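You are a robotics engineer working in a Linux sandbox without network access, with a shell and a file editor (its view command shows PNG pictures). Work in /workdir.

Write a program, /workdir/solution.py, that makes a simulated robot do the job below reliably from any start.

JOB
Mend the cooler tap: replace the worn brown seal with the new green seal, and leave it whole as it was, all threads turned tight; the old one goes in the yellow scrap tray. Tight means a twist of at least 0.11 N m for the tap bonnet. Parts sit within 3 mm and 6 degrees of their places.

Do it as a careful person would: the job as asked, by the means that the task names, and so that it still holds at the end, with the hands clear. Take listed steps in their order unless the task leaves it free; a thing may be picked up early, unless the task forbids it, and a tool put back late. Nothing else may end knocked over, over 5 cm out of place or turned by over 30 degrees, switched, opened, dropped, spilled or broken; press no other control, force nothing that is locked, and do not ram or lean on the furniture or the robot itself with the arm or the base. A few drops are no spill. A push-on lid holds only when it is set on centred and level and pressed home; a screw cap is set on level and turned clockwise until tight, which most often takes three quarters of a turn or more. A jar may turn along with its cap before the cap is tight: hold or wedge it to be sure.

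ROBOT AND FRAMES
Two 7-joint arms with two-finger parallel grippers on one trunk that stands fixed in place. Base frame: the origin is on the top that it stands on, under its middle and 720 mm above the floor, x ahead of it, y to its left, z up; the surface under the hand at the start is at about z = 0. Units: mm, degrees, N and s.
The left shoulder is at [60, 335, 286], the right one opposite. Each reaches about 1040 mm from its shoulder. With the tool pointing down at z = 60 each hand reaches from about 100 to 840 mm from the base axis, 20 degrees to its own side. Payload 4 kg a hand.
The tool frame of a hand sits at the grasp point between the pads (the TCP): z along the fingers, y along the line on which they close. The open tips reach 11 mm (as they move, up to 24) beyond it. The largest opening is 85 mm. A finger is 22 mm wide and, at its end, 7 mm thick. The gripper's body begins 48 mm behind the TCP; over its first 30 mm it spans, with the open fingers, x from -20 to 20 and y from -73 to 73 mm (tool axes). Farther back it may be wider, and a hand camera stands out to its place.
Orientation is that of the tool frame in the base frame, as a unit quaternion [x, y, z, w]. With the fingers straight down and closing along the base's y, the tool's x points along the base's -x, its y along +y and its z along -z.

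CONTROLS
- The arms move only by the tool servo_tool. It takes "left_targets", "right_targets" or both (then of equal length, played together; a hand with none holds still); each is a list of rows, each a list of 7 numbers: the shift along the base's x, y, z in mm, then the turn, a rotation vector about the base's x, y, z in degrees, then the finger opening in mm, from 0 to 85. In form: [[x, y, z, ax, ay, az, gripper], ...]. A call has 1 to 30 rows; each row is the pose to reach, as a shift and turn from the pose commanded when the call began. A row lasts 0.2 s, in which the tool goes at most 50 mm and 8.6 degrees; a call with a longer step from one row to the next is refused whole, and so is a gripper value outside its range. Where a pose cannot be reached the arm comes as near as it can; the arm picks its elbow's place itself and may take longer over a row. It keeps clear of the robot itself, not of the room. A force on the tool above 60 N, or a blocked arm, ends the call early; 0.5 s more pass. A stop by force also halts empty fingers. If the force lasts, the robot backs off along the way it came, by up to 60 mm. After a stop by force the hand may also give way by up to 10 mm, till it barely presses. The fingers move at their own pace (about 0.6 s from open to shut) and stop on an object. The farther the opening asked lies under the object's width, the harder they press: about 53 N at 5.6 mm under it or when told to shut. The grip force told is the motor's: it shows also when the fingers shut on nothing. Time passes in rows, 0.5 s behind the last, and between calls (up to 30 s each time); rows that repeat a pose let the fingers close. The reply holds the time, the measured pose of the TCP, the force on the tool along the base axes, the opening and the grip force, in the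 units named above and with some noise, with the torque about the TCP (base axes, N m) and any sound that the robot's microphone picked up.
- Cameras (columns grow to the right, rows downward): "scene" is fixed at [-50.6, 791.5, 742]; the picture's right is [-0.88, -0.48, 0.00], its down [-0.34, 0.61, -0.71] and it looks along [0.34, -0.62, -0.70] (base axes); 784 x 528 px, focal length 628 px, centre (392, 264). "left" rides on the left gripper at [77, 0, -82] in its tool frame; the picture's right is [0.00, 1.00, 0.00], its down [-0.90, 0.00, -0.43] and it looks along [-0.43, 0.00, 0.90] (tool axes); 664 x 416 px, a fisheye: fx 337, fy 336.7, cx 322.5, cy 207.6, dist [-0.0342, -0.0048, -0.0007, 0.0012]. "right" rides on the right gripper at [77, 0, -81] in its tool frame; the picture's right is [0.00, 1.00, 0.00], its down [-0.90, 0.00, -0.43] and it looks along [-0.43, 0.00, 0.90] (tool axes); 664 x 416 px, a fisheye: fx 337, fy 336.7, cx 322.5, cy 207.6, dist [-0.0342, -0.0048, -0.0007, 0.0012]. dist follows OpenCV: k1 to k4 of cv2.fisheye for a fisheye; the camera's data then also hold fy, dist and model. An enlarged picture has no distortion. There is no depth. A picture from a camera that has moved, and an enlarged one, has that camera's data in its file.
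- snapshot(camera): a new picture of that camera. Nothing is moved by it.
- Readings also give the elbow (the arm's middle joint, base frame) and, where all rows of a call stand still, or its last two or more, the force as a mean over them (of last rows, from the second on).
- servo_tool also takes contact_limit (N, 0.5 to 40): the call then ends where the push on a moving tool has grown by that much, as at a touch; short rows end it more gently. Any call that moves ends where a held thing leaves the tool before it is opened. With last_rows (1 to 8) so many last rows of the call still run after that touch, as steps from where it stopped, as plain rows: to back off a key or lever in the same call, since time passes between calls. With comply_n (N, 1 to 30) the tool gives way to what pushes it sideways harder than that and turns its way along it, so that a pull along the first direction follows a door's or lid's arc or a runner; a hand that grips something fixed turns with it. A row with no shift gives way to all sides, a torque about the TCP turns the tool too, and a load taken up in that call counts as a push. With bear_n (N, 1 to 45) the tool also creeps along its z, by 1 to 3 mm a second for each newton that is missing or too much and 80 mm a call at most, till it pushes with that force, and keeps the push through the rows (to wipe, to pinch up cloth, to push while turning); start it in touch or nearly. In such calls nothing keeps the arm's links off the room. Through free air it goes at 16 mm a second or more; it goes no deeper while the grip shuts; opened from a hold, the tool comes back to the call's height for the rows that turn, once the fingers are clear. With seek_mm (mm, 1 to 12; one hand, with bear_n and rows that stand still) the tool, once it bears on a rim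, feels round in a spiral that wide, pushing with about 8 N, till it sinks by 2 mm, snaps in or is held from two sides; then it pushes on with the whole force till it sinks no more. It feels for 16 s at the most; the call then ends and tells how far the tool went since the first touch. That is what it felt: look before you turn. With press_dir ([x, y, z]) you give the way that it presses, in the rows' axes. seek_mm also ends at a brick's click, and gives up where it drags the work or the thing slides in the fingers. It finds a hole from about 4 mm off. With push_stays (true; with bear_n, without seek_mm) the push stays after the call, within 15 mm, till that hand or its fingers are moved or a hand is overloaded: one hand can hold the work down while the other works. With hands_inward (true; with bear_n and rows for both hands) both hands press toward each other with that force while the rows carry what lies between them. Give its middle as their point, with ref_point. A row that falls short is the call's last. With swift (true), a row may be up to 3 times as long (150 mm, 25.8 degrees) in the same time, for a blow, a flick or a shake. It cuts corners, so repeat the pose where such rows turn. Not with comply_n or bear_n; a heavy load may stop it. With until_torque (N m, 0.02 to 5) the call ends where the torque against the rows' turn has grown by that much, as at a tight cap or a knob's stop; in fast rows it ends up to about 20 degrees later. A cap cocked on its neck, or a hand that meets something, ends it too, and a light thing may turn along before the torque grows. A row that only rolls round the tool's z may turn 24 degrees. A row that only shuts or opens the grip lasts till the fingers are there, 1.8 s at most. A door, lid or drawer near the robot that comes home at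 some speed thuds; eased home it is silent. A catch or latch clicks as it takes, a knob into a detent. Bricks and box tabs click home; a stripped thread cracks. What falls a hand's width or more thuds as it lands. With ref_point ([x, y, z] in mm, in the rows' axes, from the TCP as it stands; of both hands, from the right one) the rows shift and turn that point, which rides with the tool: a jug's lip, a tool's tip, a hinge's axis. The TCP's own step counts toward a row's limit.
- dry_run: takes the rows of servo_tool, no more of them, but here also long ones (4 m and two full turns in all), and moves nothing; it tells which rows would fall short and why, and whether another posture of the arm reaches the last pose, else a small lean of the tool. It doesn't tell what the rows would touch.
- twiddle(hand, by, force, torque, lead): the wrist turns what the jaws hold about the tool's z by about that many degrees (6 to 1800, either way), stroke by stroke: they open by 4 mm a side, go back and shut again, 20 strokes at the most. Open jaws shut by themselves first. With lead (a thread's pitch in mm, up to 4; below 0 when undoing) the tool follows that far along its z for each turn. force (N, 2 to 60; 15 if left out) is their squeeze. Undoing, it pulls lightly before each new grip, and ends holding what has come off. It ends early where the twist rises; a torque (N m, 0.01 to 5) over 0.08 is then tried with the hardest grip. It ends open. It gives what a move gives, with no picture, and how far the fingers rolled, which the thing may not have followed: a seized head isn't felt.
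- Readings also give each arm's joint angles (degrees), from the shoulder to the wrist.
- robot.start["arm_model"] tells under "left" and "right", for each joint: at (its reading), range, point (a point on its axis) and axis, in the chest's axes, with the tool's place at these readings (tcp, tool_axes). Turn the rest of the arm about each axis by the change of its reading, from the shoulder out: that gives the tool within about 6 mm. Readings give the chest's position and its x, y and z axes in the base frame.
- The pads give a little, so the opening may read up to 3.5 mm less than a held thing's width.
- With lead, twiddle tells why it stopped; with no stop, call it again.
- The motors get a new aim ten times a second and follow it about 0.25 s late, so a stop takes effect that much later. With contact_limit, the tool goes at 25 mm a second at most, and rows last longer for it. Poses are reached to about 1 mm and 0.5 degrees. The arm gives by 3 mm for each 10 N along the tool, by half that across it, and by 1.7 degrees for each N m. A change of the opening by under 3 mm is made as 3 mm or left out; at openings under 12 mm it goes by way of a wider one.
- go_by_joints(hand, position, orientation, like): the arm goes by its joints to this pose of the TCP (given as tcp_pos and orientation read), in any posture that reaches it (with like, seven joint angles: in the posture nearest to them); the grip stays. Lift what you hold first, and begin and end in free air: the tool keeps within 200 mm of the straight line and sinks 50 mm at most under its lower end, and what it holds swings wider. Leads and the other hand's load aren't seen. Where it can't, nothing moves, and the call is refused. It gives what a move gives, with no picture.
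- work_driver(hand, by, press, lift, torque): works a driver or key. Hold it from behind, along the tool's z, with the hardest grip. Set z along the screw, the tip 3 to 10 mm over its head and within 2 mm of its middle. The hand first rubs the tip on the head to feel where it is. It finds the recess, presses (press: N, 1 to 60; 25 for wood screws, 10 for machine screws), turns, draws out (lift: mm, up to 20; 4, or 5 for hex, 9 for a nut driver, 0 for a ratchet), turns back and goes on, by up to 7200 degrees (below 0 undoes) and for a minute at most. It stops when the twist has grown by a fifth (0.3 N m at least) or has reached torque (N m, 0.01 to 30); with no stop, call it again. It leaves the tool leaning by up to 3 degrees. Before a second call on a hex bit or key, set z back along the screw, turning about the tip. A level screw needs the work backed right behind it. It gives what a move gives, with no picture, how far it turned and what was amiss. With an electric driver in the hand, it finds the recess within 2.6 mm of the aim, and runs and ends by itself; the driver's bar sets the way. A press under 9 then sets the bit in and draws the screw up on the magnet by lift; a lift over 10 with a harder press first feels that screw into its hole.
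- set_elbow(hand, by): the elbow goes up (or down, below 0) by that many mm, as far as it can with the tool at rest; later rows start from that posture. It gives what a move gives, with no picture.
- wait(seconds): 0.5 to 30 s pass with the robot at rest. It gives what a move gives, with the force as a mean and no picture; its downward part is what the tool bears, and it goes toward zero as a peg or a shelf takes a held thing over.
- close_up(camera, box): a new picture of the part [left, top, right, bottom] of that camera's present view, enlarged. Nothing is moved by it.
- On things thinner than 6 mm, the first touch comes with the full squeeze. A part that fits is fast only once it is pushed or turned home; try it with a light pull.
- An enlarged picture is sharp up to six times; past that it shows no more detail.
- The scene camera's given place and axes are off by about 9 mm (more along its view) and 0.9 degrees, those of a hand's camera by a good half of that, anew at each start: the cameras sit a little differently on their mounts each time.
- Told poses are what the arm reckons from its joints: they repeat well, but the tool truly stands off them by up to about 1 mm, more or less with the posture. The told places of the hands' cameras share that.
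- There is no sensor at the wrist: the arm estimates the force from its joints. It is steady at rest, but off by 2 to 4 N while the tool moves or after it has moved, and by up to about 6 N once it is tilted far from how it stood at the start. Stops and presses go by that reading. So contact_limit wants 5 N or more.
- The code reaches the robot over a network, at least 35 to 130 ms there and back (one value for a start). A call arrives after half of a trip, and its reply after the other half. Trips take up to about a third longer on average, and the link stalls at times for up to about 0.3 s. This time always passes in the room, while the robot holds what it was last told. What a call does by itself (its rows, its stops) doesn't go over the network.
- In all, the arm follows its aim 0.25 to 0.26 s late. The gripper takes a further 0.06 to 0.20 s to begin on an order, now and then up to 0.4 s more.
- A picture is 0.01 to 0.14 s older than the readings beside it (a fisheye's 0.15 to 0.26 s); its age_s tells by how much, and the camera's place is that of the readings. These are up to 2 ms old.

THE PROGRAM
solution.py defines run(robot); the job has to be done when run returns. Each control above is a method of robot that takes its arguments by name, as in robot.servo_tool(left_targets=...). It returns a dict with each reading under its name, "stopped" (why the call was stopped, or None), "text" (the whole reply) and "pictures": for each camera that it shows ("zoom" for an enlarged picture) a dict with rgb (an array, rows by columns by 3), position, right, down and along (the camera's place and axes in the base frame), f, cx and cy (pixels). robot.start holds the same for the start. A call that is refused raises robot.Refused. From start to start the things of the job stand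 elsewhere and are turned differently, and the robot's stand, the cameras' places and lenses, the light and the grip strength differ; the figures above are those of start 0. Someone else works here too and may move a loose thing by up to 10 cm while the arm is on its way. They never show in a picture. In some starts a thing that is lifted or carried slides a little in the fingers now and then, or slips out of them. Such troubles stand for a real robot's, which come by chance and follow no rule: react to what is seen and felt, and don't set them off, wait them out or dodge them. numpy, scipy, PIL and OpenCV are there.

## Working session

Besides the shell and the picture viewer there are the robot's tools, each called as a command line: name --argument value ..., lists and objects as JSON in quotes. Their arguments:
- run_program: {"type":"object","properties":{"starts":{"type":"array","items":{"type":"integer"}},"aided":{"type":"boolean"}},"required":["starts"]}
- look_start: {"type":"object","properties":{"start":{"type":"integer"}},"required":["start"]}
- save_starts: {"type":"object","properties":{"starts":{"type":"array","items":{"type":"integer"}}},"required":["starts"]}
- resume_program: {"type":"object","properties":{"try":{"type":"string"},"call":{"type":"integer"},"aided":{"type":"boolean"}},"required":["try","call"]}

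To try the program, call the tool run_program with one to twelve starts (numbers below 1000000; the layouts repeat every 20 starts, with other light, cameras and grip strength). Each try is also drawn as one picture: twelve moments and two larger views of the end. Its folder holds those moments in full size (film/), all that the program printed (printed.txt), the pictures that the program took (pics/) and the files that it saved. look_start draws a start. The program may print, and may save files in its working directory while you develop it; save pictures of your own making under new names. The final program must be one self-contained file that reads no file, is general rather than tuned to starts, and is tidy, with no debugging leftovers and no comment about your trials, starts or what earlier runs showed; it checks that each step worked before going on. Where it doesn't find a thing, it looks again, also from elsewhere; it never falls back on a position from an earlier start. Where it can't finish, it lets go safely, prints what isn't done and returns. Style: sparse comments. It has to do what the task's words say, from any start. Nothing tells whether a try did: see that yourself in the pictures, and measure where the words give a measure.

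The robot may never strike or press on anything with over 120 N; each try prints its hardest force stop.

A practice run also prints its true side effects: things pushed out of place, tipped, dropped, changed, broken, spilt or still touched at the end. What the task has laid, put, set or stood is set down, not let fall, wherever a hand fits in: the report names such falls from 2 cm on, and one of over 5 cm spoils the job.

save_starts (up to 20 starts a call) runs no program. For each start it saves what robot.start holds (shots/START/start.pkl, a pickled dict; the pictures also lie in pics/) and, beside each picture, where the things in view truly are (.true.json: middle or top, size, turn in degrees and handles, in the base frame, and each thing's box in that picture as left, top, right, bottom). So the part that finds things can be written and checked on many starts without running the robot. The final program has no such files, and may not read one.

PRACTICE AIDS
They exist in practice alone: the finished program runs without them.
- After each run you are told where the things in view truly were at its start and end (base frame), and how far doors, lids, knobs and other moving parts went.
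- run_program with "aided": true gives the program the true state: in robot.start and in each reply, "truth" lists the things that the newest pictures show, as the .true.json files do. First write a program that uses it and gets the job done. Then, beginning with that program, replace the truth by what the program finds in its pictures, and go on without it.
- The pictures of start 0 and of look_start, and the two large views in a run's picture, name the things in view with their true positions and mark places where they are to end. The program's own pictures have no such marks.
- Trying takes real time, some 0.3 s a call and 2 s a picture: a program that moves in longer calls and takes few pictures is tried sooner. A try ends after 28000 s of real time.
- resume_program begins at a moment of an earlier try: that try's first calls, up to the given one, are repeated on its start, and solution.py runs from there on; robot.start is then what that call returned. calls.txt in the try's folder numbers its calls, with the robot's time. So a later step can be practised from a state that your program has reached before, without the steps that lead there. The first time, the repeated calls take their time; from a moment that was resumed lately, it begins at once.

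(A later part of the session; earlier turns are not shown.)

```bash
cd /workdir && cat src/10_base.py src/20_shapes.py src/30_view.py
```

```text
"""Mend the cooler tap: strip it, swap the worn seal for the new one and build it up again."""
import functools
import itertools

import cv2
import numpy as np
from scipy.optimize import least_squares
from scipy.sparse.csgraph import dijkstra
from scipy.spatial.transform import Rotation

UP = np.array([0.0, 0.0, 1.0])


class Trouble(Exception):
    """A step did not work and may be tried again."""


class Dropped(Trouble):
    """The held part left the fingers."""


class GiveUp(Exception):
    """The job cannot be finished."""


def wrap(angle):
    return (angle + 180) % 360 - 180


def turn(vector):
    return Rotation.from_rotvec(vector, degrees=True).as_matrix()


def heading(vector):
    return np.degrees(np.arctan2(vector[..., 1], vector[..., 0]))


def direction(angle):
    return np.array([np.cos(np.radians(angle)), np.sin(np.radians(angle)), 0.0])


def length(vector):
    return np.linalg.norm(vector, axis=-1)


def unit(vector):
    return vector / (length(vector)[..., None] + 1e-9)


def angle_between(a, b):
    return np.degrees(np.arccos(np.clip((unit(a) * unit(b)).sum(-1), -1, 1)))


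def at_height(point, z):
    return np.array([point[0], point[1], z], float)


def apart(a, b):
    return length(np.asarray(a)[..., :2] - np.asarray(b)[..., :2])


def cheapest(items, costs):
    """The items whose cost is finite, the cheapest first."""
    return [items[i] for i in np.argsort(costs) if np.isfinite(costs[i])]


def grid(*axes):
    return np.stack(np.meshgrid(*axes, indexing="ij"), -1).astype(float)
# ---------------------------------------------------------------- shapes

BOX_EDGES = [(np.roll([1.0, 0, 0], k), np.roll([0.0, a, b], k)) for k in range(3) for a in (-1, 1) for b in (-1, 1)]


class Shape:
    """Drums (radius, z0, z1) on the z axis, boxes (low, high) and the rings (radius, z) that show as edges.

    Ribs are rings that show only where they face the eye.
    """

    def __init__(self, drums=(), boxes=(), rings=None, ribs=(), rounding=0.0):
        self.drums, self.ribs, self.rounding = list(drums), list(ribs), rounding
        self.boxes = [np.array(box, float) for box in boxes]
        self.rings = [(r, z) for r, *ends in self.drums for z in ends] if rings is None else list(rings)
        self.hull, self.core = self.corners(self.drums, 0), self.corners(self.drums[:1], 2.5)

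    def corners(self, drums, inset):
        """Points on the rims of the drums and at the corners of the boxes, so far inside them."""
        points = [(r - inset) * direction(a) + z * UP for r, z0, z1 in drums for z in (z0 + inset, z1 - inset)
                  for a in range(0, 360, 30)]
        return np.array(points + [p for low, high in self.boxes for p in itertools.product(*zip(low + inset, high - inset))])

    def distance(self, points):
        radial = np.hypot(points[..., 0], points[..., 1])
        gaps = [np.stack([radial - r, np.abs(points[..., 2] - (z0 + z1) / 2) - (z1 - z0) / 2], -1)
                for r, z0, z1 in self.drums]
        gaps += [np.abs(points - (low + high) / 2) - (high - low) / 2 for low, high in self.boxes]
        return np.min([length(np.maximum(g, 0)) + np.minimum(g.max(-1), 0) for g in gaps], 0)

    def crosses(self, points, eye, shrink=0.25):
        """Which sight lines from the points to the eye pass through the shape."""
        ray = eye - points
        ray = np.where(np.abs(ray) < 1e-6, 1e-6, ray)
        hit = np.zeros(points.shape[:-1], bool)
        inset = shrink + 0.3 * self.rounding
        for low, high in self.boxes:
            a, b = (low + inset - points) / ray, (high - inset - points) / ray
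            hit |= np.maximum(np.minimum(a, b).max(-1), 0) < np.minimum(np.maximum(a, b).min(-1), 1)
        square = (ray[..., :2] ** 2).sum(-1)
        middle = -(points[..., :2] * ray[..., :2]).sum(-1) / square
        for r, z0, z1 in self.drums:
            half = middle ** 2 - ((points[..., :2] ** 2).sum(-1) - (r - shrink) ** 2) / square
            half = np.sqrt(np.maximum(half, 0))
            a, b = (z0 + shrink - points[..., 2]) / ray[..., 2], (z1 - shrink - points[..., 2]) / ray[..., 2]
            enter = np.maximum(np.maximum(np.minimum(a, b), middle - half), 0)
            hit |= enter < np.minimum(np.minimum(np.maximum(a, b), middle + half), 1)
        return hit

    def edges(self, eye, spacing):
        """Points and tangents of the edges that the eye can see."""
        points, tangents, lines = [], [], []
        for r, z in self.rings + self.ribs:
            angle = np.linspace(0, 2 * np.pi, max(8, int(2 * np.pi * r / spacing)), endpoint=False)
            if (r, z) in self.ribs:
                angle = angle[np.cos(angle) * eye[0] + np.sin(angle) * eye[1] > 0.6 * length(eye)]
            points.append(np.stack([r * np.cos(angle), r * np.sin(angle), np.full_like(angle, z)], -1))
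            tangents.append(np.stack([-np.sin(angle), np.cos(angle), 0 * angle], -1))
        for r, z0, z1 in self.drums:
            if length(eye[:2]) > r:
                for side in (-1, 1):
                    limb = r * direction(heading(eye) + side * np.degrees(np.arccos(r / length(eye[:2]))))
                    lines.append((limb + z0 * UP, limb + z1 * UP))
        for low, high in self.boxes:
            half = (high - low) / 2 - self.rounding
            for along, outward in BOX_EDGES:
                middle = (low + high) / 2 + outward * half
                if self.rounding:
                    facing = (outward * (eye - middle))[outward != 0]
                    if facing[0] * facing[1] > 0:
                        continue
                    normal = unit(np.cross(along, eye - middle))
                    middle = middle + self.rounding * normal * np.sign(normal @ outward)
                lines.append((middle - along * half, middle + along * half))
        for a, b in lines:
            count = max(1, int(length(b - a) / spacing))
            points.append(a + np.outer((np.arange(count) + 0.5) / count, b - a))
            tangents.append(np.tile(unit(b - a), (count, 1)))
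        points, tangents = np.vstack(points), np.vstack(tangents)
        seen = ~self.crosses(points, eye)
        return points[seen], tangents[seen]


class Body:
    """A shape at a place; the margin is the room that the hand leaves round it."""

    def __init__(self, shape, p, R=np.eye(3), margin=1.2):
        self.shape, self.p, self.R, self.margin = shape, np.array(p, float), R, margin

    def local(self, points):
        return (points - self.p) @ self.R

    def world(self, points):
        return np.asarray(points, float) @ self.R.T + self.p

    def distance(self, points):
        return self.shape.distance(self.local(points)) - self.margin

    @property
    def bottom(self):
        return self.world(self.shape.hull)[:, 2].min()

    @property
    def top(self):
        return self.world(self.shape.hull)[:, 2].max()

    @property
    def upright(self):
        return self.R[2, 2] > 0.97

    @property
    def level(self):
        return abs(self.R[2, 2]) > 0.97

    def turned(self, vector):
        """The body turned about its core."""
        pivot, R = self.world(self.shape.core.mean(0)), turn(vector)
        return Body(self.shape, pivot + R @ (self.p - pivot), R @ self.R)

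    def hides(self, points, eye, shrink=0.25):
        return self.shape.crosses(self.local(points), self.local(eye), shrink)


SEAL = Shape(drums=[(10.5, 0, 18), (3.6, 18, 58.5), (2.2, 58.5, 61)])
SPRING = Shape(drums=[(7.5, 0, 24)], rings=[(r, z) for r in (5.25, 7.5) for z in (0, 24)],
               ribs=[(7.3, z) for z in range(3, 24, 3)])
STEM = Shape(drums=[(3.6, 25, 58.5), (2.2, 58.5, 61)], rings=[(2.2, 61)])
BONNET = Shape(drums=[(19.5, 0, 29.4), (18.5, 29.4, 34)], rings=[(15.5, 0), (19.4, 0), (19.4, 31), (18.6, 34), (4.2, 34.3)])
PADDLE = Shape(drums=[(10, 0.2, 19.1)], rounding=1.8,
               boxes=[[(4, -7.8, 4), (21.6, 7.8, 17.5)], [(20.7, -14.6, 0), (51.5, 14.6, 11)]])
TRAY = Shape(boxes=[[(-60, -45, 0), (60, 45, 4)], [(-60, -45, 0), (-56, 45, 25)], [(56, -45, 0), (60, 45, 25)],
                    [(-60, -45, 0), (60, -41, 25)], [(-60, 41, 0), (60, 45, 25)]])
ROUGH_TRAY = Shape(drums=[(70, 0, 25)])
STAND = Shape(drums=[(15.5, 10, 64)],
              boxes=[[(-70, -60, 0), (50, 60, 4)], [(-54, -30, 0), (-47, 30, 64)], [(-50, -8, 26), (0, 8, 43)]])
HEAD = Shape(drums=[(19.5, 52.3, 79.3), (18.8, 79.3, 86.3), (10, 87.2, 106.1)], rounding=1.8,
             rings=[(19.4, 53.1), (18.6, 85.3), (10, 87.2), (10, 106.1)], boxes=[box + 87 * UP for box in PADDLE.boxes])
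TAP = Shape(drums=HEAD.drums, rings=HEAD.rings, rounding=1.8, boxes=HEAD.boxes + STAND.boxes[:1])
RIM = Shape(drums=[(15.5, 56, 64)], rings=[(11.25, 64), (15.5, 64)])
SHEET = Shape(boxes=[[(-30, -210, 0), (0, 210, 297)]])
SHEET_PROP = Shape(boxes=[[(-195, -210, 0), (-130, 210, 265)], [(-130, -210, 0), (-70, 210, 135)]])
SHEET_LEAN = 26.5
WALL = Shape(boxes=[[(-600, -2000, 0), (0, 2000, 2000)]])
BINS = Shape(boxes=[[(-600, 440, 0), (120, 800, 90)], [(-600, -800, 0), (120, -440, 90)]])
COLUMN = Shape(drums=[(52, 0, 250), (72, 210, 350)])
UPRIGHT_ARM = Shape(drums=[(85, 250, 800)])
MAST = Shape(drums=[(50, 0, 110)], boxes=[[(-130, -35, 60), (55, 35, 150)], [(-200, -45, 150), (25, 45, 900)]])


def finger_tip(width):
    """How far the pads reach beyond the tool point at this opening."""
    return np.interp(width, [0, 20, 40, 60, 85], [23.5, 23.5, 22, 18.5, 11])


def hand_shape(width):
    """What the hand hides from its own camera."""
    tip, half = finger_tip(width), width / 2
    boxes = [[(-20, -73, -78), (20, 73, -45)]]
    for side in (-1, 1):
        for x, near, far, end in ((11, 0, 7.5, tip), (10, 5, 15, tip - 4), (15, 5, 24, tip - 22), (20, -4, 36, tip - 38)):
            boxes.append(np.sort([(-x, side * (half + near), -50), (x, side * (half + far), end)], 0))
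    return Shape(boxes=boxes)


def hand_balls(width):
    """Balls (x, y, z, radius) in the tool's axes that cover the hand, its camera and the wrist."""
    tip, half = finger_tip(width), width / 2
    balls = [(0, 0, -z, 46) for z in range(95, 320, 40)] + [(80, 0, -93, 32), (50, 0, -110, 25)]
    for side in (-1, 1):
        balls += [(45, side * 20, -165, 32), (0, side * (48 + width / 9), -68, 19), (0, side * (half + 17), tip - 50, 15)]
        for x in (-1, 1):
            balls += [(7.5 * x, side * (half + 3.5), tip - 3.5, 3.5), (5 * x, side * (half + 7), tip - 14, 6.5),
                      (3 * x, side * (half + 9), tip - 30, 10), (10 * x, side * (half + 6), tip - 50, 10)]
    return np.array(balls, float)
# ---------------------------------------------------------------- pictures

HUES = {"blue": (200, 245, 0.4, 1), "green": (105, 170, 0.35, 1), "yellow": (34, 60, 0.65, 1), "brown": (18, 38, 0.33, 0.64)}


class View:
    """One picture with its camera; the mount is a correction (shift, turn) of the told place."""

    def __init__(self, picture, mount=np.zeros(6), grey=None, hand=None):
        self.rgb = picture["rgb"].astype(np.float32) + 3
        self.told_p = np.array(picture["position"], float)
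        axes = np.array([picture["right"], picture["down"], picture["along"]], float)
        self.told_R = Rotation.from_matrix(axes.T).as_matrix()
        self.focal = np.array([picture["f"], picture.get("fy", picture["f"])], float)
        self.centre = np.array([picture["cx"], picture["cy"]], float) - 0.5
        self.dist = picture["dist"] if picture.get("model") == "fisheye" else None
        self.size = np.array(self.rgb.shape[1::-1])
        self.hand = hand
        self.fields, self.masks = {}, {}
        self.mount(mount)
        self.grey = self.table_colour() if grey is None else grey

    def mount(self, mount):
        self.p = self.told_p + self.told_R @ mount[:3]
        self.R = self.told_R @ turn(mount[3:])

    def stretch(self, angle):
        return 1 + angle ** 2 * np.polyval(self.dist[::-1], angle ** 2)

    def project(self, points):
        v = (points - self.p) @ self.R
        if self.dist is None:
            return v[..., :2] / np.maximum(v[..., 2:], 1e-3) * self.focal + self.centre
        radial = np.hypot(v[..., 0], v[..., 1]) + 1e-9
        angle = np.minimum(np.arctan2(radial, v[..., 2]), 1.5)
        return v[..., :2] * (angle * self.stretch(angle) / radial)[..., None] * self.focal + self.centre

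    def hit(self, pixels, z=0.0):
        """Where the pixels' rays meet the level z."""
        m = (pixels - self.centre) / self.focal
        if self.dist is not None:
            angle = radial = length(m) + 1e-9
            for _ in range(6):
                angle = radial / self.stretch(angle)
            m = m * (np.tan(angle) / radial)[..., None]
        ray = np.concatenate([m, np.ones_like(m[..., :1])], -1) @ self.R.T
        return self.p + ray * ((z - self.p[2]) / np.minimum(ray[..., 2], -1e-3))[..., None]

    def shows(self, points, others=()):
        """Which points are in the picture and hidden neither by the hand nor by the other bodies."""
        pixels = self.project(points)
        seen = ((pixels > 1) & (pixels < self.size - 2)).all(-1)
        for other in others:
            seen &= ~other.hides(points, self.p)
        return seen if self.hand is None else seen & ~self.hand.hides(points, self.p, -1.0)

    def sample(self, image, points):
        """The image's values at points laid out in rows and columns; 0 outside it."""
        pixels = np.clip(self.project(points), -9, 9999).astype(np.float32)
        return cv2.remap(image.astype(np.float32, copy=False), pixels, None, cv2.INTER_LINEAR)

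    def table_colour(self):
        """The common grey on the level of the table that is darker than the wall and the arms."""
        points = grid(np.arange(0, 700, 6), np.arange(-600, 600, 6), [0])[:, :, 0]
        colours = self.sample(cv2.blur(self.rgb, (3, 3)), points)[self.shows(points)]
        colours = colours[(colours.min(1) > 0.6 * colours.max(1)) & (colours.min(1) > 20)]
        if len(colours) < 50:
            return np.full(3, 100, np.float32)
        level = np.log(colours.mean(1))
        steps = np.arange(4.1, 5.2, 0.05)
        peak = steps[np.argmax([(np.abs(level - step) < 0.15).sum() * np.exp(-1.3 * step) for step in steps])]
        return np.median(colours[np.argsort(np.abs(level - peak))[:len(level) // 5]], 0)

    def hsv(self):
        return cv2.split(cv2.cvtColor(cv2.GaussianBlur(self.rgb, (0, 0), 0.8) / self.grey, cv2.COLOR_RGB2HSV))

    def mask(self, colour):
        if colour not in self.masks:
            self.masks[colour] = self.pixels_of(colour).astype(np.float32)
        return self.masks[colour]

    def pixels_of(self, colour):
        hue, saturation, value = self.hsv
        if colour == "white":
            return (saturation < 0.3) & (value > 1.45)
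        if colour == "cream":
            return (saturation < 0.3) & (value > 1.25)
        if colour == "steel":
            scale = self.focal[0] * max(-self.R[2, 2], 0.3) / self.p[2]
            level = cv2.GaussianBlur(np.log(self.rgb.mean(2) + 8), (0, 0), max(0.25 * scale, 0.6))
            striped = (np.hypot(*np.gradient(level)) * scale > 0.05).astype(np.float32)
            return (cv2.GaussianBlur(striped, (0, 0), 2.5 * scale) > 0.55) & (cv2.GaussianBlur(saturation, (0, 0), scale) < 0.2)
        if colour == "table":
            level = cv2.GaussianBlur(np.log(value), (0, 0), 0.8)
            slope = np.hypot(*np.gradient(level))
            return (saturation < 0.12) & (value > 0.55) & (value < 1.5) & (slope < 0.03)
        low, high, least, most = HUES[colour]
        return (hue > low) & (hue < high) & (saturation > least) & (saturation <= most) & (value > 0.3)

    def blobs(self, colour, z, smallest, largest):
        """Middles of the patches of a colour whose area on the level z suits."""
        mask = cv2.morphologyEx(self.mask(colour).astype(np.uint8), cv2.MORPH_CLOSE, np.ones((3, 3)))
        found = []
        for contour in cv2.findContours(mask, cv2.RETR_LIST, cv2.CHAIN_APPROX_NONE)[0]:
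            moments = cv2.moments(self.hit(contour[:, 0].astype(float), z)[:, :2].astype(np.float32))
            if len(contour) > 8 and smallest < moments["m00"] < largest:
                found.append(np.array([moments["m10"] / moments["m00"], moments["m01"] / moments["m00"], z]))
        return found

    def table_round(self, point, inner, outer):
        """The share of a ring round the point that shows bare table."""
        ring = np.array([[at_height(point, 0) + r * direction(a) for a in range(0, 360, 10)]
                         for r in np.linspace(inner, outer, 4)])
        seen = self.shows(ring)
        return self.sample(self.mask("table"), ring)[seen].sum() / max(seen.sum(), 40)

    def edge_field(self, pixels):
        """Edge strength and doubled edge direction at a scale of so many pixels."""
        sigma = 2 ** (round(2 * np.log2(max(0.45 * pixels, 0.7))) / 2)
        if sigma not in self.fields:
            image = cv2.GaussianBlur(np.log(self.rgb + 8), (0, 0), sigma) * (2.5 * sigma)
            image = image - 0.6 * image.mean(2, keepdims=True)
            dx, dy = cv2.Sobel(image, -1, 1, 0) / 8, cv2.Sobel(image, -1, 0, 1) / 8
            xx, yy, xy = (dx * dx).sum(2), (dy * dy).sum(2), (dx * dy).sum(2)
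            strength = np.sqrt(xx + yy) + 1e-6
            field = np.dstack([xx - yy, 2 * xy]) / (strength * (strength + 0.08))[..., None]
            self.fields[sigma] = cv2.GaussianBlur(field, (0, 0), 0.8 * sigma)
        return self.fields[sigma]


def spot_colour(views, colour, z, areas, ring):
    """Places of coloured things that stand on the bare table, the likeliest first."""
    found = [(view.table_round(point, *ring), point) for view in views for point in view.blobs(colour, z, *areas)]
    places = []
    for share, point in sorted(found, key=lambda item: -item[0]):
        if share > 0.25 and length(point) < 1200 and all(apart(point, other) > 45 for other in places):
            places.append(point)
    return places


def find_leaflet(views, tap):
    """The leaflet that stands behind the tap, from its printed face and its edges against the table."""
    slope = np.array([-np.sin(np.radians(SHEET_LEAN)), 0, np.cos(np.radians(SHEET_LEAN))])
    side = np.array([0, 1.0, 0])
    along, rise = np.linspace(-200, 200, 14), np.linspace(10, 230, 7)
    face = np.array([y * side + h * slope for y in along[::2] for h in rise[1::2]])
    inside = np.array([y * side + 5 * slope for y in along] + [s * 205 * side + h * slope for s in (-1, 1) for h in rise])
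    outward = np.array([[1.0, 0, 0]] * len(along) + [s * side for s in (-1, 1) for _ in rise])
    images = []
    for view in views:
        white = view.mask("white").astype(np.uint8)
        paper = cv2.morphologyEx(white, cv2.MORPH_CLOSE, np.ones((11, 11)))
        ink = np.minimum(cv2.blur((paper - white).astype(np.float32), (41, 41)) * 15, 1)
        images.append((view, paper.astype(np.float32), ink, view.mask("table")))

    def score(places, gap):
        R = turn(places[:, 2:] * UP)
        feet = places * [1, 1, 0]

        def put(points):
            return np.einsum("nij,kj->nki", R, points) + feet[:, None]

        total = 0
        for view, paper, ink, table in images:
            edge = view.sample(paper, put(inside - outward * gap / 2)) * view.sample(table, put(inside + outward * (gap + 12)))
            total = total + edge.mean(1) * (0.2 + view.sample(ink, put(face)).mean(1))
        return total

    facings = heading(tap.R[:, 0]) + np.arange(-56, 57, 4)
    offsets = grid(np.arange(60, 400, 12), np.arange(-300, 301, 20), facings).reshape(-1, 3)
    feet = tap.p - np.einsum("nij,nj->ni", turn(offsets[:, 2:] * UP), offsets * [1, 1, 0])
    places = np.c_[feet[:, :2], offsets[:, 2]]
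    best = places[np.argmax(np.concatenate([score(part, 14) for part in np.array_split(places, 4)]))]
    for step in (6, 2):
        places = best + grid(*[np.arange(-4, 5)] * 3).reshape(-1, 3) * [step, step, step / 4]
        scores = score(places, step)
        best = places[scores >= 0.98 * scores.max()].mean(0)
    if scores.max() < 0.15:
        return []
    foot, R = at_height(best, 0), turn(best[2] * UP)
    return [Body(SHEET, foot, R @ turn([0, -SHEET_LEAN, 0]), 16.0), Body(SHEET_PROP, foot, R, 16.0)]
```

```bash
cd /workdir && cat src/40_fit.py src/50_arm.py
```

```text
# ---------------------------------------------------------------- measuring

LEVEL, FREE = np.eye(3)[:2], np.eye(3)
SURE = 0.3


def colour_share(views, points, shifts, colour, others):
    """How much of the points shows the colour, for each of the shifts."""
    total, count = np.zeros(len(shifts)), 1e-6
    for view in views:
        seen = points[view.shows(points, others)]
        if len(seen) and len(shifts):
            total += view.sample(view.mask(colour), seen + shifts[:, None]).sum(1)
            count += len(seen)
    return total / count


def edge_share(views, body, shifts, step, others):
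    """How well the pictures' edges follow the body's, for each of the shifts."""
    total, count = np.zeros(len(shifts)), 0.0
    for view in views:
        points, tangents = body.shape.edges(body.local(view.p), max(1.0, 1.2 * step))
        points, tangents = body.world(points), tangents @ body.R.T
        seen = view.shows(points, others)
        count += max(seen.sum(), 0.6 * len(seen))
        if seen.any():
            points, tangents = points[seen], tangents[seen]
            run = unit(view.project(points + 0.1 * tangents) - view.project(points))
            normal = np.stack([run[:, 1] ** 2 - run[:, 0] ** 2, -2 * run[:, 0] * run[:, 1]], -1)
            field = view.edge_field(max(step, 0.5) * view.focal[0] / length(body.p - view.p))
            total += (view.sample(field, points + shifts[:, None]) * normal).sum((1, 2))
    return total / count


def fit(views, guesses, reach, slides=LEVEL, spins=(), others=(), colour=None):
    """The pose near one of the guesses whose outline, and colour if given, suit the pictures best, and how well."""
    def best_shift(body, step, cells):
        shifts = grid(*[np.arange(-cells, cells + 1) * step] * len(slides)).reshape(-1, len(slides)) @ np.array(slides)
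        weights = 1.0
        if colour is not None:
            core = body.world(body.shape.core)
            shifts = shifts[colour_share(views, core[::5], shifts, colour, ()) > 0.15]
            weights = np.minimum(colour_share(views, core, shifts, colour, others) / 0.5, 1)
        if not len(shifts):
            return 0.0, body
        scores = weights * edge_share(views, body, shifts, step, others)
        return scores.max(), Body(body.shape, body.p + shifts[np.argmax(scores)], body.R)

    def refine(body):
        for step in (0.67 * wide, 1.0, 0.5, 0.25, 0.12):
            score, body = best_shift(body, step, 2)
            for axis in spins:
                turned = [body.turned(axis * k * step * 1.6) for k in (-2, -1, 0, 1, 2)]
                score, body = max((best_shift(one, step, 2) for one in turned), key=lambda item: item[0])
        return score, body

    wide = max(1.5, reach / 10)
    coarse = sorted((best_shift(guess, wide, int(np.ceil(reach / wide))) for guess in guesses), key=lambda item: -item[0])
    score, body = max((refine(body) for _, body in coarse[:4]), key=lambda item: item[0])
    return body, score


def fit_tap(view, shape, blob, spacing):
    """The tap whose paddle shows at the blob, and how well it fits."""
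    guesses = [Body(shape, at_height(blob - 22 * direction(a), 0), turn(a * UP)) for a in range(0, 360, spacing)]
    return fit([view], guesses, 14, spins=[UP])


def spot_tap(views):
    """What looks most like the tap on bare table, or None."""
    best, likeliest = 0.015, None
    for view in views:
        for blob in view.blobs("blue", 97, 400, 4000):
            share = view.table_round(blob, 110, 150)
            if share > 0.2 and length(blob) < 1100:
                tap, score = fit_tap(view, TAP, blob, 10)
                if share * score ** 2 > best:
                    best, likeliest = share * score ** 2, tap
    return likeliest


def table_texture(view, points):
    """The table's grain seen from above, and where it is the bare table's."""
    image = np.log(view.sample(view.rgb, points) + 1)
    level = image.mean(2)
    smooth = cv2.GaussianBlur(level, (0, 0), 1.2)
    grain = smooth - cv2.GaussianBlur(level, (0, 0), 4)
    usual = np.log(view.grey + 1)
    tint = cv2.GaussianBlur(image - level[..., None], (0, 0), 2) - (usual - usual.mean())
    bare = (np.abs(smooth - usual.mean()) < 0.6) & (np.abs(grain) < 0.09) & (length(tint) < 0.12)
    return grain, cv2.erode(bare.astype(np.uint8), np.ones((45, 45)), borderValue=0) > 0


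def peak_offset(before, at, after):
    return 0.5 * (before - after) / min(before - 2 * at + after, -1e-6)


def calibrate(views, centre):
    """The camera mount that makes the table's grain agree between views; None if it does not."""
    points = grid(np.arange(-200, 200), np.arange(-200, 200), [0])[:, :, 0] + at_height(centre, 0)
    mount, half = np.zeros(6), 18
    for reach in (24, 4):
        for view in views:
            view.mount(mount)
        textures = [table_texture(view, points) for view in views]
        pairs, wide = [], half + reach
        for (first, (grain, bare)), (second, (other, other_bare)) in itertools.combinations(zip(views, textures), 2):
            here, there = [], []
            for i, j in itertools.product(range(wide, 400 - wide, 20), repeat=2):
                if bare[i, j] and other_bare[i, j]:
                    fits = cv2.matchTemplate(other[i - wide:i + wide + 1, j - wide:j + wide + 1],
                                             grain[i - half:i + half + 1, j - half:j + half + 1], cv2.TM_CCOEFF_NORMED)
                    a, b = np.unravel_index(np.argmax(fits), fits.shape)
                    if fits[a, b] > 0.6 and 0 < a < 2 * reach and 0 < b < 2 * reach:
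                        here.append(points[i, j])
                        there.append(points[i, j] + [a - reach + peak_offset(*fits[a - 1:a + 2, b]),
                                                     b - reach + peak_offset(*fits[a, b - 1:b + 2]), 0])
            if here:
                seen = first.project(np.array(here)), second.project(np.array(there))
                pairs += [(first, second, *seen), (second, first, *seen[::-1])]

        def misfit(trial):
            for view in views:
                view.mount(trial)
            errors = [(second.project(first.hit(a)) - b).ravel() for first, second, a, b in pairs]
            return np.concatenate(errors + [trial * [0.1, 0.1, 0.1, 1, 1, 1]])

        result = least_squares(misfit, mount, loss="soft_l1", f_scale=0.3)
        mount = result.x
    errors = misfit(mount)
    return mount if len(errors) > 400 and np.median(np.abs(errors)) < 0.6 else None
# ---------------------------------------------------------------- arms

UPPER_ARM, FOREARM, WRIST, SHOULDER_Z = 420.0, 314.0, 309.5, 286.0
READY_OUT, READY_Z = 420.0, 430.0
HOVER_Z, NEARBY = 150.0, 45.0
CAMERA = np.array([77.0, 0.0, -82.0])
HALF_PARKED, PARKED = (4, 50, 85), (2, 25, 45)


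class Pose:
    """A tool pose: the camera is opposite the yaw, and a tilt leans the wrist toward the yaw."""

    def __init__(self, p, yaw, tilt=0.0):
        self.p, self.yaw, self.tilt = np.array(p, float), yaw, tilt
        (c, s, _), (ct, st, _) = direction(yaw), direction(tilt)
        self.R = np.array([[-ct * c, -s, -st * c], [-ct * s, c, -st * s], [st, 0, -ct]])

    def to(self, p):
        return Pose(p, self.yaw, self.tilt)

    def at(self, z):
        return self.to(at_height(self.p, z))

    def raised(self, by):
        return self.to(self.p + by * UP)

    def backed(self, by):
        return self.to(self.p - by * self.R[:, 2])

    def hover(self):
        """Where the way to this pose leaves the free air."""
        return self.backed(NEARBY).at(max(self.backed(NEARBY).p[2], HOVER_Z))

    def near(self, other, distance, angle):
        return length(self.p - other.p) < distance and abs(wrap(self.yaw - other.yaw)) + abs(self.tilt - other.tilt) < angle


class Arm:
    def __init__(self, robot, name):
        self.robot, self.name, self.reading = robot, name, robot.start
        self.model = robot.start["arm_model"][name]
        self.chest = np.array(robot.start["chest position"], float)
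        self.base = at_height(self.chest + self.model["point"][0], 0)
        self.opening = 85.0
        self.mount, self.grey = None, None
        self.home_bearing = self.bearing(self.pose.p)
        self.parked = False

    def read(self, key):
        return np.array(self.reading[f"{self.name}_{key}"], float)

    @property
    def R(self):
        return Rotation.from_quat(self.read("orientation")).as_matrix()

    @property
    def pose(self):
        R = self.R
        yaw = heading(R[:, 1]) - 90
        return Pose(self.read("tcp_pos"), yaw, np.degrees(np.arctan2(-R[:, 2] @ direction(yaw), -R[2, 2])))

    def bearing(self, point):
        return heading(point - self.base)

    def roll(self, pose):
        """The tool's yaw counted from the middle of the last joint's range."""
        return wrap(pose.yaw - self.bearing(pose.p) + 180)

    def rolling(self, poses):
        """A small cost for how far the hand has to roll to each pose."""
        return np.abs(np.array([self.roll(pose) for pose in poses]) - self.roll(self.pose)) / 10

    def rolled(self, p, roll, tilt=0.0):
        return Pose(p, self.bearing(p) - 180 + roll, tilt)

    @staticmethod
    def fold(out, up):
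        """Shoulder and elbow angles that put the wrist so far out from the shoulder and above it."""
        span = np.hypot(out, up)
        shoulder = np.arccos(np.clip((UPPER_ARM ** 2 + span ** 2 - FOREARM ** 2) / (2 * UPPER_ARM * span), -1, 1))
        elbow = np.arccos(np.clip((span ** 2 - UPPER_ARM ** 2 - FOREARM ** 2) / (2 * UPPER_ARM * FOREARM), -1, 1))
        return np.degrees([np.arctan2(out, up) - shoulder, elbow])

    def posture(self, p, R):
        """For tool poses with the elbow up: how awkward they are (infinite out of reach) and points on the forearm."""
        along, across = R[..., 2], R[..., 1]
        wrist = p - WRIST * along
        reach = wrist - at_height(self.base, SHOULDER_Z)
        span = length(reach)
        lean, bend = self.fold(length(reach[:, :2]), reach[:, 2])
        slope = np.radians(lean + bend)[:, None]
        forearm = np.sin(slope) * unit(reach * [1, 1, 0]) + np.cos(slope) * UP
        flex, hinge = angle_between(forearm, along), np.cross(along, forearm)
        hinge *= np.sign((hinge * np.cross(reach, UP)).sum(1, keepdims=True) + 1e-9)
        roll = np.maximum(angle_between(hinge, across), abs(wrap(heading(across) + 90 - self.bearing(p))))
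        excess = np.maximum([(span - 660) / 4, 2 * (8 - lean), (roll - 100) / 2, flex - 100], 0).sum(0)
        reached = (262 < span) & (span < 729) & (flex < 112) & (roll < 152) & (lean > -25) & (reach[:, 0] > -60)
        strain = np.where(reached, excess + roll / 20 + angle_between(along, -UP) / 2, np.inf)
        return strain, wrist[:, None] - np.array([[80.0], [160.0], [240.0]]) * forearm[:, None]

    def call(self, control, **arguments):
        self.reading = getattr(self.robot, control)(**arguments)
        return self.reading

    def play(self, rows, **options):
        """Run rows of shift and turn; True if a touch or twist that was asked for ended them."""
        targets = [[*map(float, row), float(self.opening)] for row in rows]
        reply = self.call("servo_tool", **{f"{self.name}_targets": targets}, **options)
        stopped = reply["stopped"]
        if stopped and "left the tool" in stopped:
            raise Dropped("a part slipped out of the fingers")
        if stopped and ("asked" in stopped or "seek_mm" in options):
            return True
        if stopped or "out of reach" in reply["text"]:
            raise Trouble(f"the {self.name} arm was stopped: {stopped or 'out of reach'}")
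        return False

    def between(self, poses, step, swing):
        """The poses on the way through the given ones, so many mm and degrees apart at most."""
        way = []
        for a, b in zip(poses, poses[1:]):
            first, last = np.r_[a.p, self.roll(a), a.tilt], np.r_[b.p, self.roll(b), b.tilt]
            near = max(min(apart(a.p, self.base), apart(b.p, self.base), apart((a.p + b.p) / 2, self.base)), 100)
            angle = np.hypot(abs(last[3] - first[3]) + np.degrees(apart(a.p, b.p) / near), b.tilt - a.tilt)
            count = int(max(length(b.p - a.p) / step, angle / swing)) + 1
            way += [self.rolled(v[:3], v[3], v[4]) for v in np.linspace(first, last, count + 1)[1:]] + [b]
        return way

    def rows(self, poses):
        start, R, rows, last = self.read("tcp_pos"), self.R, [], np.zeros(3)
        for pose in poses:
            vector = Rotation.from_matrix(pose.R @ R.T).as_rotvec(degrees=True)
            last = min((vector + 360 * k * unit(vector) for k in (-1, 0, 1)), key=lambda v: length(v - last))
            rows.append(np.r_[pose.p - start, last])
        return rows

    def can(self, *poses):
        way = self.between([self.pose, *poses], 250, 50)
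        targets = [[*map(float, row), float(self.opening)] for row in self.rows(way[:30])]
        return not self.robot.dry_run(**{f"{self.name}_targets": targets}).get(f"{self.name} hand would fall short")

    def go(self, *poses, step=38.0, **options):
        way = self.between([self.pose, *poses], step, 7.0)
        way.append(way[-1])
        for part in np.array_split(way, (len(way) + 29) // 30):
            if self.play(self.rows(part), **options):
                return True
        return False

    def settle(self, pose):
        """Take out what the arm stands off the pose."""
        for _ in range(3):
            if apart(self.pose.p, pose.p) < 0.25:
                break
            self.go(pose)

    def nudge(self, rise, roll=0.0, step=2.0, swing=8.0, **options):
        """Shift and roll about the upright from the pose commanded last; for moves in contact."""
        count = min(int(max(abs(rise) / step, abs(roll) / swing) - 1e-6) + 1, 30)
        return self.play([(0, 0, rise * k / count, 0, 0, roll * k / count) for k in range(1, count + 1)], **options)

    def grip(self, opening):
        self.opening = opening
        self.nudge(0)
        return float(self.read("grip_width"))

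    def take_posture(self, bearing, lean, bend, flex, roll):
        """Go by the joints to a posture with the elbow up and in the plane of the arm."""
        axes = np.array(self.model["axis"], float)
        side = np.sign(axes[0, 2])
        joints = [side * bearing, lean, 0, bend, 0, flex, side * roll]
        R, p = np.array(self.model["tool_axes"], float).T, np.array(self.model["tcp"], float)
        for joint, at, point, axis in list(zip(joints, self.model["at"], self.model["point"], axes))[::-1]:
            step = turn(unit(axis) * (joint - at))
            R, p = step @ R, step @ (p - point) + point
        self.call("go_by_joints", hand=self.name, position=(p + self.chest).tolist(),
                  orientation=Rotation.from_matrix(R).as_quat().tolist(), like=[float(j) for j in joints])
        if self.reading["stopped"]:
            raise Trouble(f"the {self.name} arm was stopped: {self.reading['stopped']}")

    def rise(self):
        """Draw the hand up and in from wherever it hangs."""
        p = self.pose.p
        shift = self.base + min(apart(p, self.base), READY_OUT) * direction(self.bearing(p)) + READY_Z * UP - p
        count = int(length(shift) / 35) + 1
        self.play([np.r_[shift * k / count, 0, 0, 0] for k in range(1, count + 1)])

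    def ready(self):
        lean, bend = self.fold(READY_OUT, READY_Z + WRIST - SHOULDER_Z)
        if self.parked:
            self.take_posture(self.home_bearing, *HALF_PARKED, 0)
        self.take_posture(self.home_bearing, lean, bend, 180 - lean - bend, 0)
        self.parked = False

    def park(self):
        """Stand the arm upright over its own foot."""
        for posture in (HALF_PARKED, PARKED):
            self.take_posture(self.home_bearing, *posture, 0)
        self.parked = True

    def raise_elbow(self):
        if abs(self.read("joint angles")[2]) > 35:
            self.call("set_elbow", hand=self.name, by=100)

    def view(self, picture):
        hand = Body(hand_shape(float(self.read("grip_width"))), self.read("tcp_pos"), self.R)
        return View(picture, np.zeros(6) if self.mount is None else self.mount, self.grey, hand)

    def snapshot(self):
        return self.view(self.robot.snapshot(camera=self.name)["pictures"][self.name])

    def close_up(self, wide, point, radius):
        """An enlarged picture round a point of the present wide view."""
        middle = wide.project(point)
        half = np.clip(wide.focal[0] * radius / length(point - wide.p), 30, 200)
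        middle = np.clip(middle, half, wide.size - half)
        box = [int(v) for v in (*(middle - half), *(middle + half))]
        return self.view(self.robot.close_up(camera=self.name, box=box)["pictures"]["zoom"])
```

```bash
cd /workdir && cat src/60_room.py
```

```text
# ---------------------------------------------------------------- parts and the room

YAWS = range(0, 360, 15)
TIP_BEYOND, TIP_CLEAR = 7.0, 1.5
ROUND, ALONG_X, ALONG_Y, ALONG_Z = None, 0, 1, 2


class Part:
    """A loose part of the tap; a hold is a point, the axis that the pads close along and the width there.

    The first hold is the one that it goes onto the tap with.
    """

    def __init__(self, name, shape, colour, seat, middle, holds, sure=SURE):
        self.name, self.shape, self.colour, self.seat, self.sure = name, shape, colour, seat, sure
        self.middle, self.holds = np.array(middle, float), holds
        point, _, self.width = holds[0]
        self.grip, self.opening = point[2] + finger_tip(self.width) - TIP_BEYOND, self.width + 23
        self.body, self.on_tap, self.last_seen, self.home = None, False, None, None
        self.fell, self.failed = False, []

    def attitudes(self):
        """The ways it can rest on a level top."""
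        yaws = [turn(a * UP) for a in range(0, 360, 10)]
        if self.shape is PADDLE:
            rests = [np.eye(3), turn([180, 0, 0]) @ turn([0, -10, 0]), turn([90, 0, 0]), turn([-90, 0, 0])]
            return [yaw @ rest for rest in rests for yaw in yaws]
        lying = [yaw @ turn([0, 90, 0]) for yaw in yaws]
        if self.shape is SEAL:
            return [np.eye(3)] + lying + [yaw @ turn([0, 101, 0]) for yaw in yaws]
        return [np.eye(3)] + (lying[:18] if self.shape is SPRING else lying + [turn([180, 0, 0])])

    def resting(self, point, floor):
        """Its resting poses round a point on a level top."""
        bodies = [Body(self.shape, at_height(point - R @ self.middle, 0), R) for R in self.attitudes()]
        return [Body(self.shape, body.p + (floor - body.bottom) * UP, body.R) for body in bodies]

    def leaning(self, point):
        """Poses round a point in all attitudes."""
        attitudes = Rotation.random(2500 if self.shape is PADDLE else 400, 0).as_matrix()
        return [Body(self.shape, point - R @ self.middle, R) for R in attitudes]

    def lose(self):
        if self.body is not None:
            self.last_seen = self.body.world(self.middle)
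        self.body, self.on_tap = None, False

    def spin(self, before, after):
        """How far it has turned about the upright, as far as that shows."""
        if self.shape is PADDLE:
            return wrap(heading(after.R[:, 0]) - heading(before.R[:, 0]))
        return 0.0 if before.level else wrap(heading(after.R[:, 2]) - heading(before.R[:, 2]))

    def poses(self, body, hold, tilts, skews=(0,)):
        """Tool poses that put the pads on the hold."""
        point, axis, width = hold
        closing = np.cross(UP, body.R[:, 2]) if axis is ROUND else body.R[:, axis]
        yaws = [heading(closing) + side + skew for side in (90, -90) for skew in skews if abs(closing[2]) < 0.3]
        return [Pose(body.world(point), yaw, tilt).backed(finger_tip(width) - TIP_BEYOND)
                for yaw in (YAWS if axis is ROUND and body.level else yaws) for tilt in tilts]

    def plain_grips(self, body, tilts):
        return [Grip(self, body, pose, hold[2], cost=15 * rank).cleared()
                for rank, hold in enumerate(self.holds[:1] if body.upright else self.holds[1:])
                for pose in self.poses(body, hold, tilts)]

    def tight_grips(self, body, tilts):
        """Grips for where there is little room: barely opened, skewed, off the middle or shallow."""
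        grips = []
        for hold, slide, rise in itertools.product(self.holds, (0, -7, 7), (0, 4, 8)):
            for pose in self.poses(body, hold, tilts, (0, -18, 18)):
                grip = Grip(self, body, pose.to(pose.p + slide * direction(pose.yaw)), hold[2]).cleared()
                grips.append(Grip(self, body, grip.pose.raised(rise), hold[2], cost=2 * abs(slide) + 5 * rise, tight=True))
        return grips

    def righting_grips(self, body, tilts):
        """Grips that set it down upright, or a quarter turn nearer to that."""
        ends = [body, Body(self.shape, body.world(2 * self.middle), body.R @ turn([180, 0, 0]))]
        hold, grips = self.holds[1], []
        for end, pose in itertools.product(ends[:1 + (self.shape is SPRING)], self.poses(body, hold, tilts)):
            axis = end.R[:, 2] @ pose.R
            tilt = np.degrees(np.arctan2(axis[0], -axis[2])) if end.R[2, 2] > -0.7 else pose.tilt - np.copysign(90, pose.tilt)
            if abs(tilt) < 85:
                grips.append(Grip(self, end, pose, hold[2], tilt).cleared())
        return grips


class Grip:
    """A part as it lies in the fingers: the pose that takes it and the tool's tilt that sets it down."""

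    def __init__(self, part, body, pose, width, tilt=None, cost=0.0, tight=False):
        self.part, self.width, self.cost, self.tight = part, width, cost, tight
        self.opening = min(width + (11 if tight else 23), 85)
        self.tilt = pose.tilt if tilt is None else tilt
        self.pose, self.R, self.offset = pose, pose.R.T @ body.R, (body.p - pose.p) @ pose.R

    def body(self, pose):
        return Body(self.part.shape, pose.p + pose.R @ self.offset, pose.R @ self.R)

    def cleared(self):
        """Shift the grip till the finger tips miss the table, both in taking the part and in setting it down."""
        for pose in (Pose(np.zeros(3), 0, self.tilt), self.pose):
            corner = pose.p[2] + pose.R[2, 2] * finger_tip(self.width) - 11 * abs(pose.R[2, 0])
            shift = pose.R[2] * max(self.body(pose).bottom + TIP_CLEAR - corner, 0)
            self.pose, self.offset = self.pose.to(self.pose.p + self.pose.R @ shift), self.offset - shift
        return self

    def placing(self, point, yaw):
        """The tool pose that rests the part on the point."""
        pose = Pose(np.zeros(3), yaw, self.tilt)
        body = self.body(pose)
        middle = body.p if body.upright else body.world(self.part.shape.hull).mean(0)
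        return pose.to(point - at_height(middle, body.bottom))

    def balls(self):
        points = self.part.shape.hull @ self.R.T + self.offset
        return np.c_[points, np.full(len(points), 6.0)]


class Room:
    """What stands where, and how the hands get about in it."""

    def __init__(self, arms, parts):
        self.arms, self.parts = arms, parts
        self.stand, self.tray, self.leaflet, self.fences = None, None, [], []
        self.cells = grid(np.arange(-100, 1000, 5), np.arange(-900, 900, 5), [0])[:, :, 0]
        self.bare = np.zeros(self.cells.shape[:2], bool)
        self.taken = []
        self.random = np.random.default_rng(0)

    def note_bare(self, view, error=np.zeros(3)):
        points = self.cells + error
        self.bare |= (view.sample(view.mask("table"), points) > 0.9) & view.shows(points)

    def fence(self):
        """Keep the hands from the bins at the bench's sides, and from the wall behind the leaflet."""
        front = self.stand.R[:, 0]
        back = min(self.leaflet[1].world(SHEET_PROP.hull) @ front) if self.leaflet else self.stand.p @ front - 350
        self.fences = [Body(BINS, self.stand.p, self.stand.R, 10.0), Body(WALL, back * front, self.stand.R)]

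    def on_bench(self, point):
        return apart(point, self.stand.p) < 560 and all(body.distance(at_height(point, 9)) > -9 for body in self.fences)

    def things(self, skip=()):
        bodies = [self.stand, self.tray, *(part.body for part in self.parts)]
        return [body for body in bodies if body is not None and body not in skip]

    def screens(self, part, arm):
        """What may hide the part from a camera; a tray that is not yet measured is left out."""
        return [body for body in self.things([part.body]) + self.furniture(arm) if body.shape is not ROUGH_TRAY]

    def admits(self, body):
        """Whether a body could be there without lying inside the table or another thing."""
        points = body.world(np.vstack([body.shape.hull, body.shape.core]))
        return min(body.bottom, *(other.distance(points).min() for other in self.things())) > -6

    def furniture(self, arm):
        bodies = [Body(MAST, at_height(arm.chest, 0), margin=8), *self.leaflet, *self.fences]
        bodies += [Body(COLUMN, other.base, margin=8) for other in self.arms]
        return bodies + [Body(UPRIGHT_ARM, other.base, margin=8) for other in self.arms if other is not arm]

    def floor(self, point):
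        """The height of the top under the point: the table, the tap's plate or the tray's bottom."""
        plates = [body for body in (self.stand, self.tray) if body is not None]
        return 4.0 if any(body.shape.distance(body.local(at_height(point, 2))) < 0 for body in plates) else 0.0

    def cost(self, arm, poses, opening, skip=(), grip=None, leaving=False, tight=False):
        """How awkward or narrow each pose is; infinite where it is out of reach or hits something.

        When leaving, the hand stands at the first pose and may stay as near to a thing as it is there.
        A tight pose may use up the things' margins.
        """
        p, R = np.reshape([pose.p for pose in poses], (-1, 3)), np.reshape([pose.R for pose in poses], (-1, 3, 3))
        costs, forearm = arm.posture(p, R)
        if leaving:
            costs[length(p - p[0]) < 20] = 0
        good = np.flatnonzero(np.isfinite(costs))
        if len(good):
            balls = hand_balls(opening) if grip is None else np.vstack([hand_balls(opening), grip.balls()])
            points = np.concatenate([p[good, None] + balls[:, :3] @ R[good].transpose(0, 2, 1), forearm[good]], 1)
            radii = np.r_[balls[:, 3], [50] * 3]
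            gaps = [(body.distance(points) - radii).min(1) + tight * body.margin
                    for body in self.things(skip) + self.furniture(arm)]
            gaps.append((points[..., 2] - radii).min(1))
            for gap in gaps:
                least = min(0, gap[0] - 0.5) if leaving else 0
                costs[good] += np.where(gap < least, np.inf, np.maximum(25 - gap, 0))
            if leaving:
                costs[good] += np.maximum(85 - gaps[-1], 0)
        return costs

    def access(self, arm, poses, opening, skip=(), tight=False):
        """The cost of coming down to each pose."""
        costs = self.cost(arm, poses, opening, skip, tight=tight)
        for back in (20, NEARBY, None):
            good = np.flatnonzero(np.isfinite(costs))
            earlier = [poses[i].backed(back) if back else poses[i].hover() for i in good]
            costs[good] = np.maximum(costs[good], self.cost(arm, earlier, opening, skip, tight=tight and bool(back)))
        return costs

    def waypoints(self, arm, start, goal):
        """Poses that a way from the start to the goal may pass."""
        poses = [Pose(at_height(a.p, z), b.yaw, b.tilt) for a in (start, goal) for b in (start, goal)
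                 for z in (150, 190, 250, 340)]
        ends = np.array([[*pose.p, arm.roll(pose), pose.tilt] for pose in (start, goal)])
        low, high = ends.min(0) - [220, 220, 0, 30, 0], ends.max(0) + [220, 220, 0, 30, 0]
        low[2], high[2] = 130, max(high[2], 260)
        return poses + [arm.rolled(v[:3], v[3], v[4]) for v in self.random.uniform(low, high, (300, 5))]

    def routes(self, arm, goal, grip):
        """Free ways to the goal, each leg checked only when a shortest way would use it."""
        start, width = arm.pose, arm.opening if grip is None else grip.width
        poses = [start, goal] + self.waypoints(arm, start, goal)
        costs = self.cost(arm, poses, width, grip=grip, leaving=True)
        if not np.isfinite(costs[1]):
            return
        poses, costs = list(itertools.compress(poses, np.isfinite(costs))), costs[np.isfinite(costs)]
        places = np.array([[*pose.p, arm.roll(pose), 2 * pose.tilt] for pose in poses])
        lengths = length(places[:, None] - places) + 40
        weights = lengths * (1 + (costs[:, None] + costs) / 120)
        checked = set()
        for _ in range(400):
            totals, previous = dijkstra(weights, indices=0, return_predecessors=True)
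            if not np.isfinite(totals[1]):
                return
            way = [1]
            while way[0]:
                way.insert(0, previous[way[0]])
            legs = [leg for leg in zip(way, way[1:]) if leg not in checked]
            for i, j in legs:
                along = self.cost(arm, [start] + arm.between([poses[i], poses[j]], 15, 8), width, grip=grip, leaving=True)
                weights[i, j] = weights[j, i] = lengths[i, j] * (1 + (along[1:].mean() + along[1:].max()) / 120)
                checked.add((i, j))
            if not legs:
                yield [poses[i] for i in way[1:]]
                weights[max(zip(way, way[1:]), key=lambda leg: lengths[leg])] = np.inf

    def travel(self, arm, goal, then=(), grip=None):
        """Take the hand to the goal through free air; False if there is no way, or none on from there."""
        if goal.near(arm.pose, 1, 1):
            return True
        for route in itertools.islice(self.routes(arm, goal, grip), 3):
            arm.raise_elbow()
            if arm.can(*route, *then):
                arm.go(*route)
                arm.raise_elbow()
                return True
        return False

    def spots(self, worker, skip=(), near=None):
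        """Free places on the table with their costs; the best are roomy, near and easy for the working arm."""
        bare = cv2.morphologyEx(self.bare.astype(np.uint8), cv2.MORPH_CLOSE, np.ones((2, 2)))
        room = 5 * cv2.distanceTransform(bare, cv2.DIST_L2, 5)[::4, ::4].ravel()
        points = self.cells[::4, ::4].reshape(-1, 3)
        costs = apart(points, self.stand.p if near is None else near) / 6
        costs += np.maximum(80 - room, 0) / 3 + 60 * (room < 45) + np.where(apart(points, self.stand.p) > 450, np.inf, 0)
        for body in self.things(skip):
            gap = body.distance(points + 3 * UP)
            costs += np.where(gap < 45, np.inf, np.maximum(90 - gap, 0))
        for body in self.furniture(worker):
            gap = body.distance(points + 40 * UP)
            costs += np.where(gap < 50, np.inf, np.maximum(150 - gap, 0) / 3)
        for point in self.taken:
            costs[apart(points, point) < 60] = np.inf
        points, costs = points[np.isfinite(costs)], costs[np.isfinite(costs)]
        poses = [worker.rolled(point + 30 * UP, roll) for roll in (-90, -45, 0, 45, 90) for point in points]
        costs += np.minimum(np.sort(self.access(worker, poses, 62, skip).reshape(5, -1), 0)[:2], 200).sum(0)
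        spots = []
        for cost, point in cheapest(list(zip(costs, points)), costs):
            if len(spots) < 50 and all(apart(point, spot) > 35 for _, spot in spots):
                spots.append((cost, point))
        return spots
```

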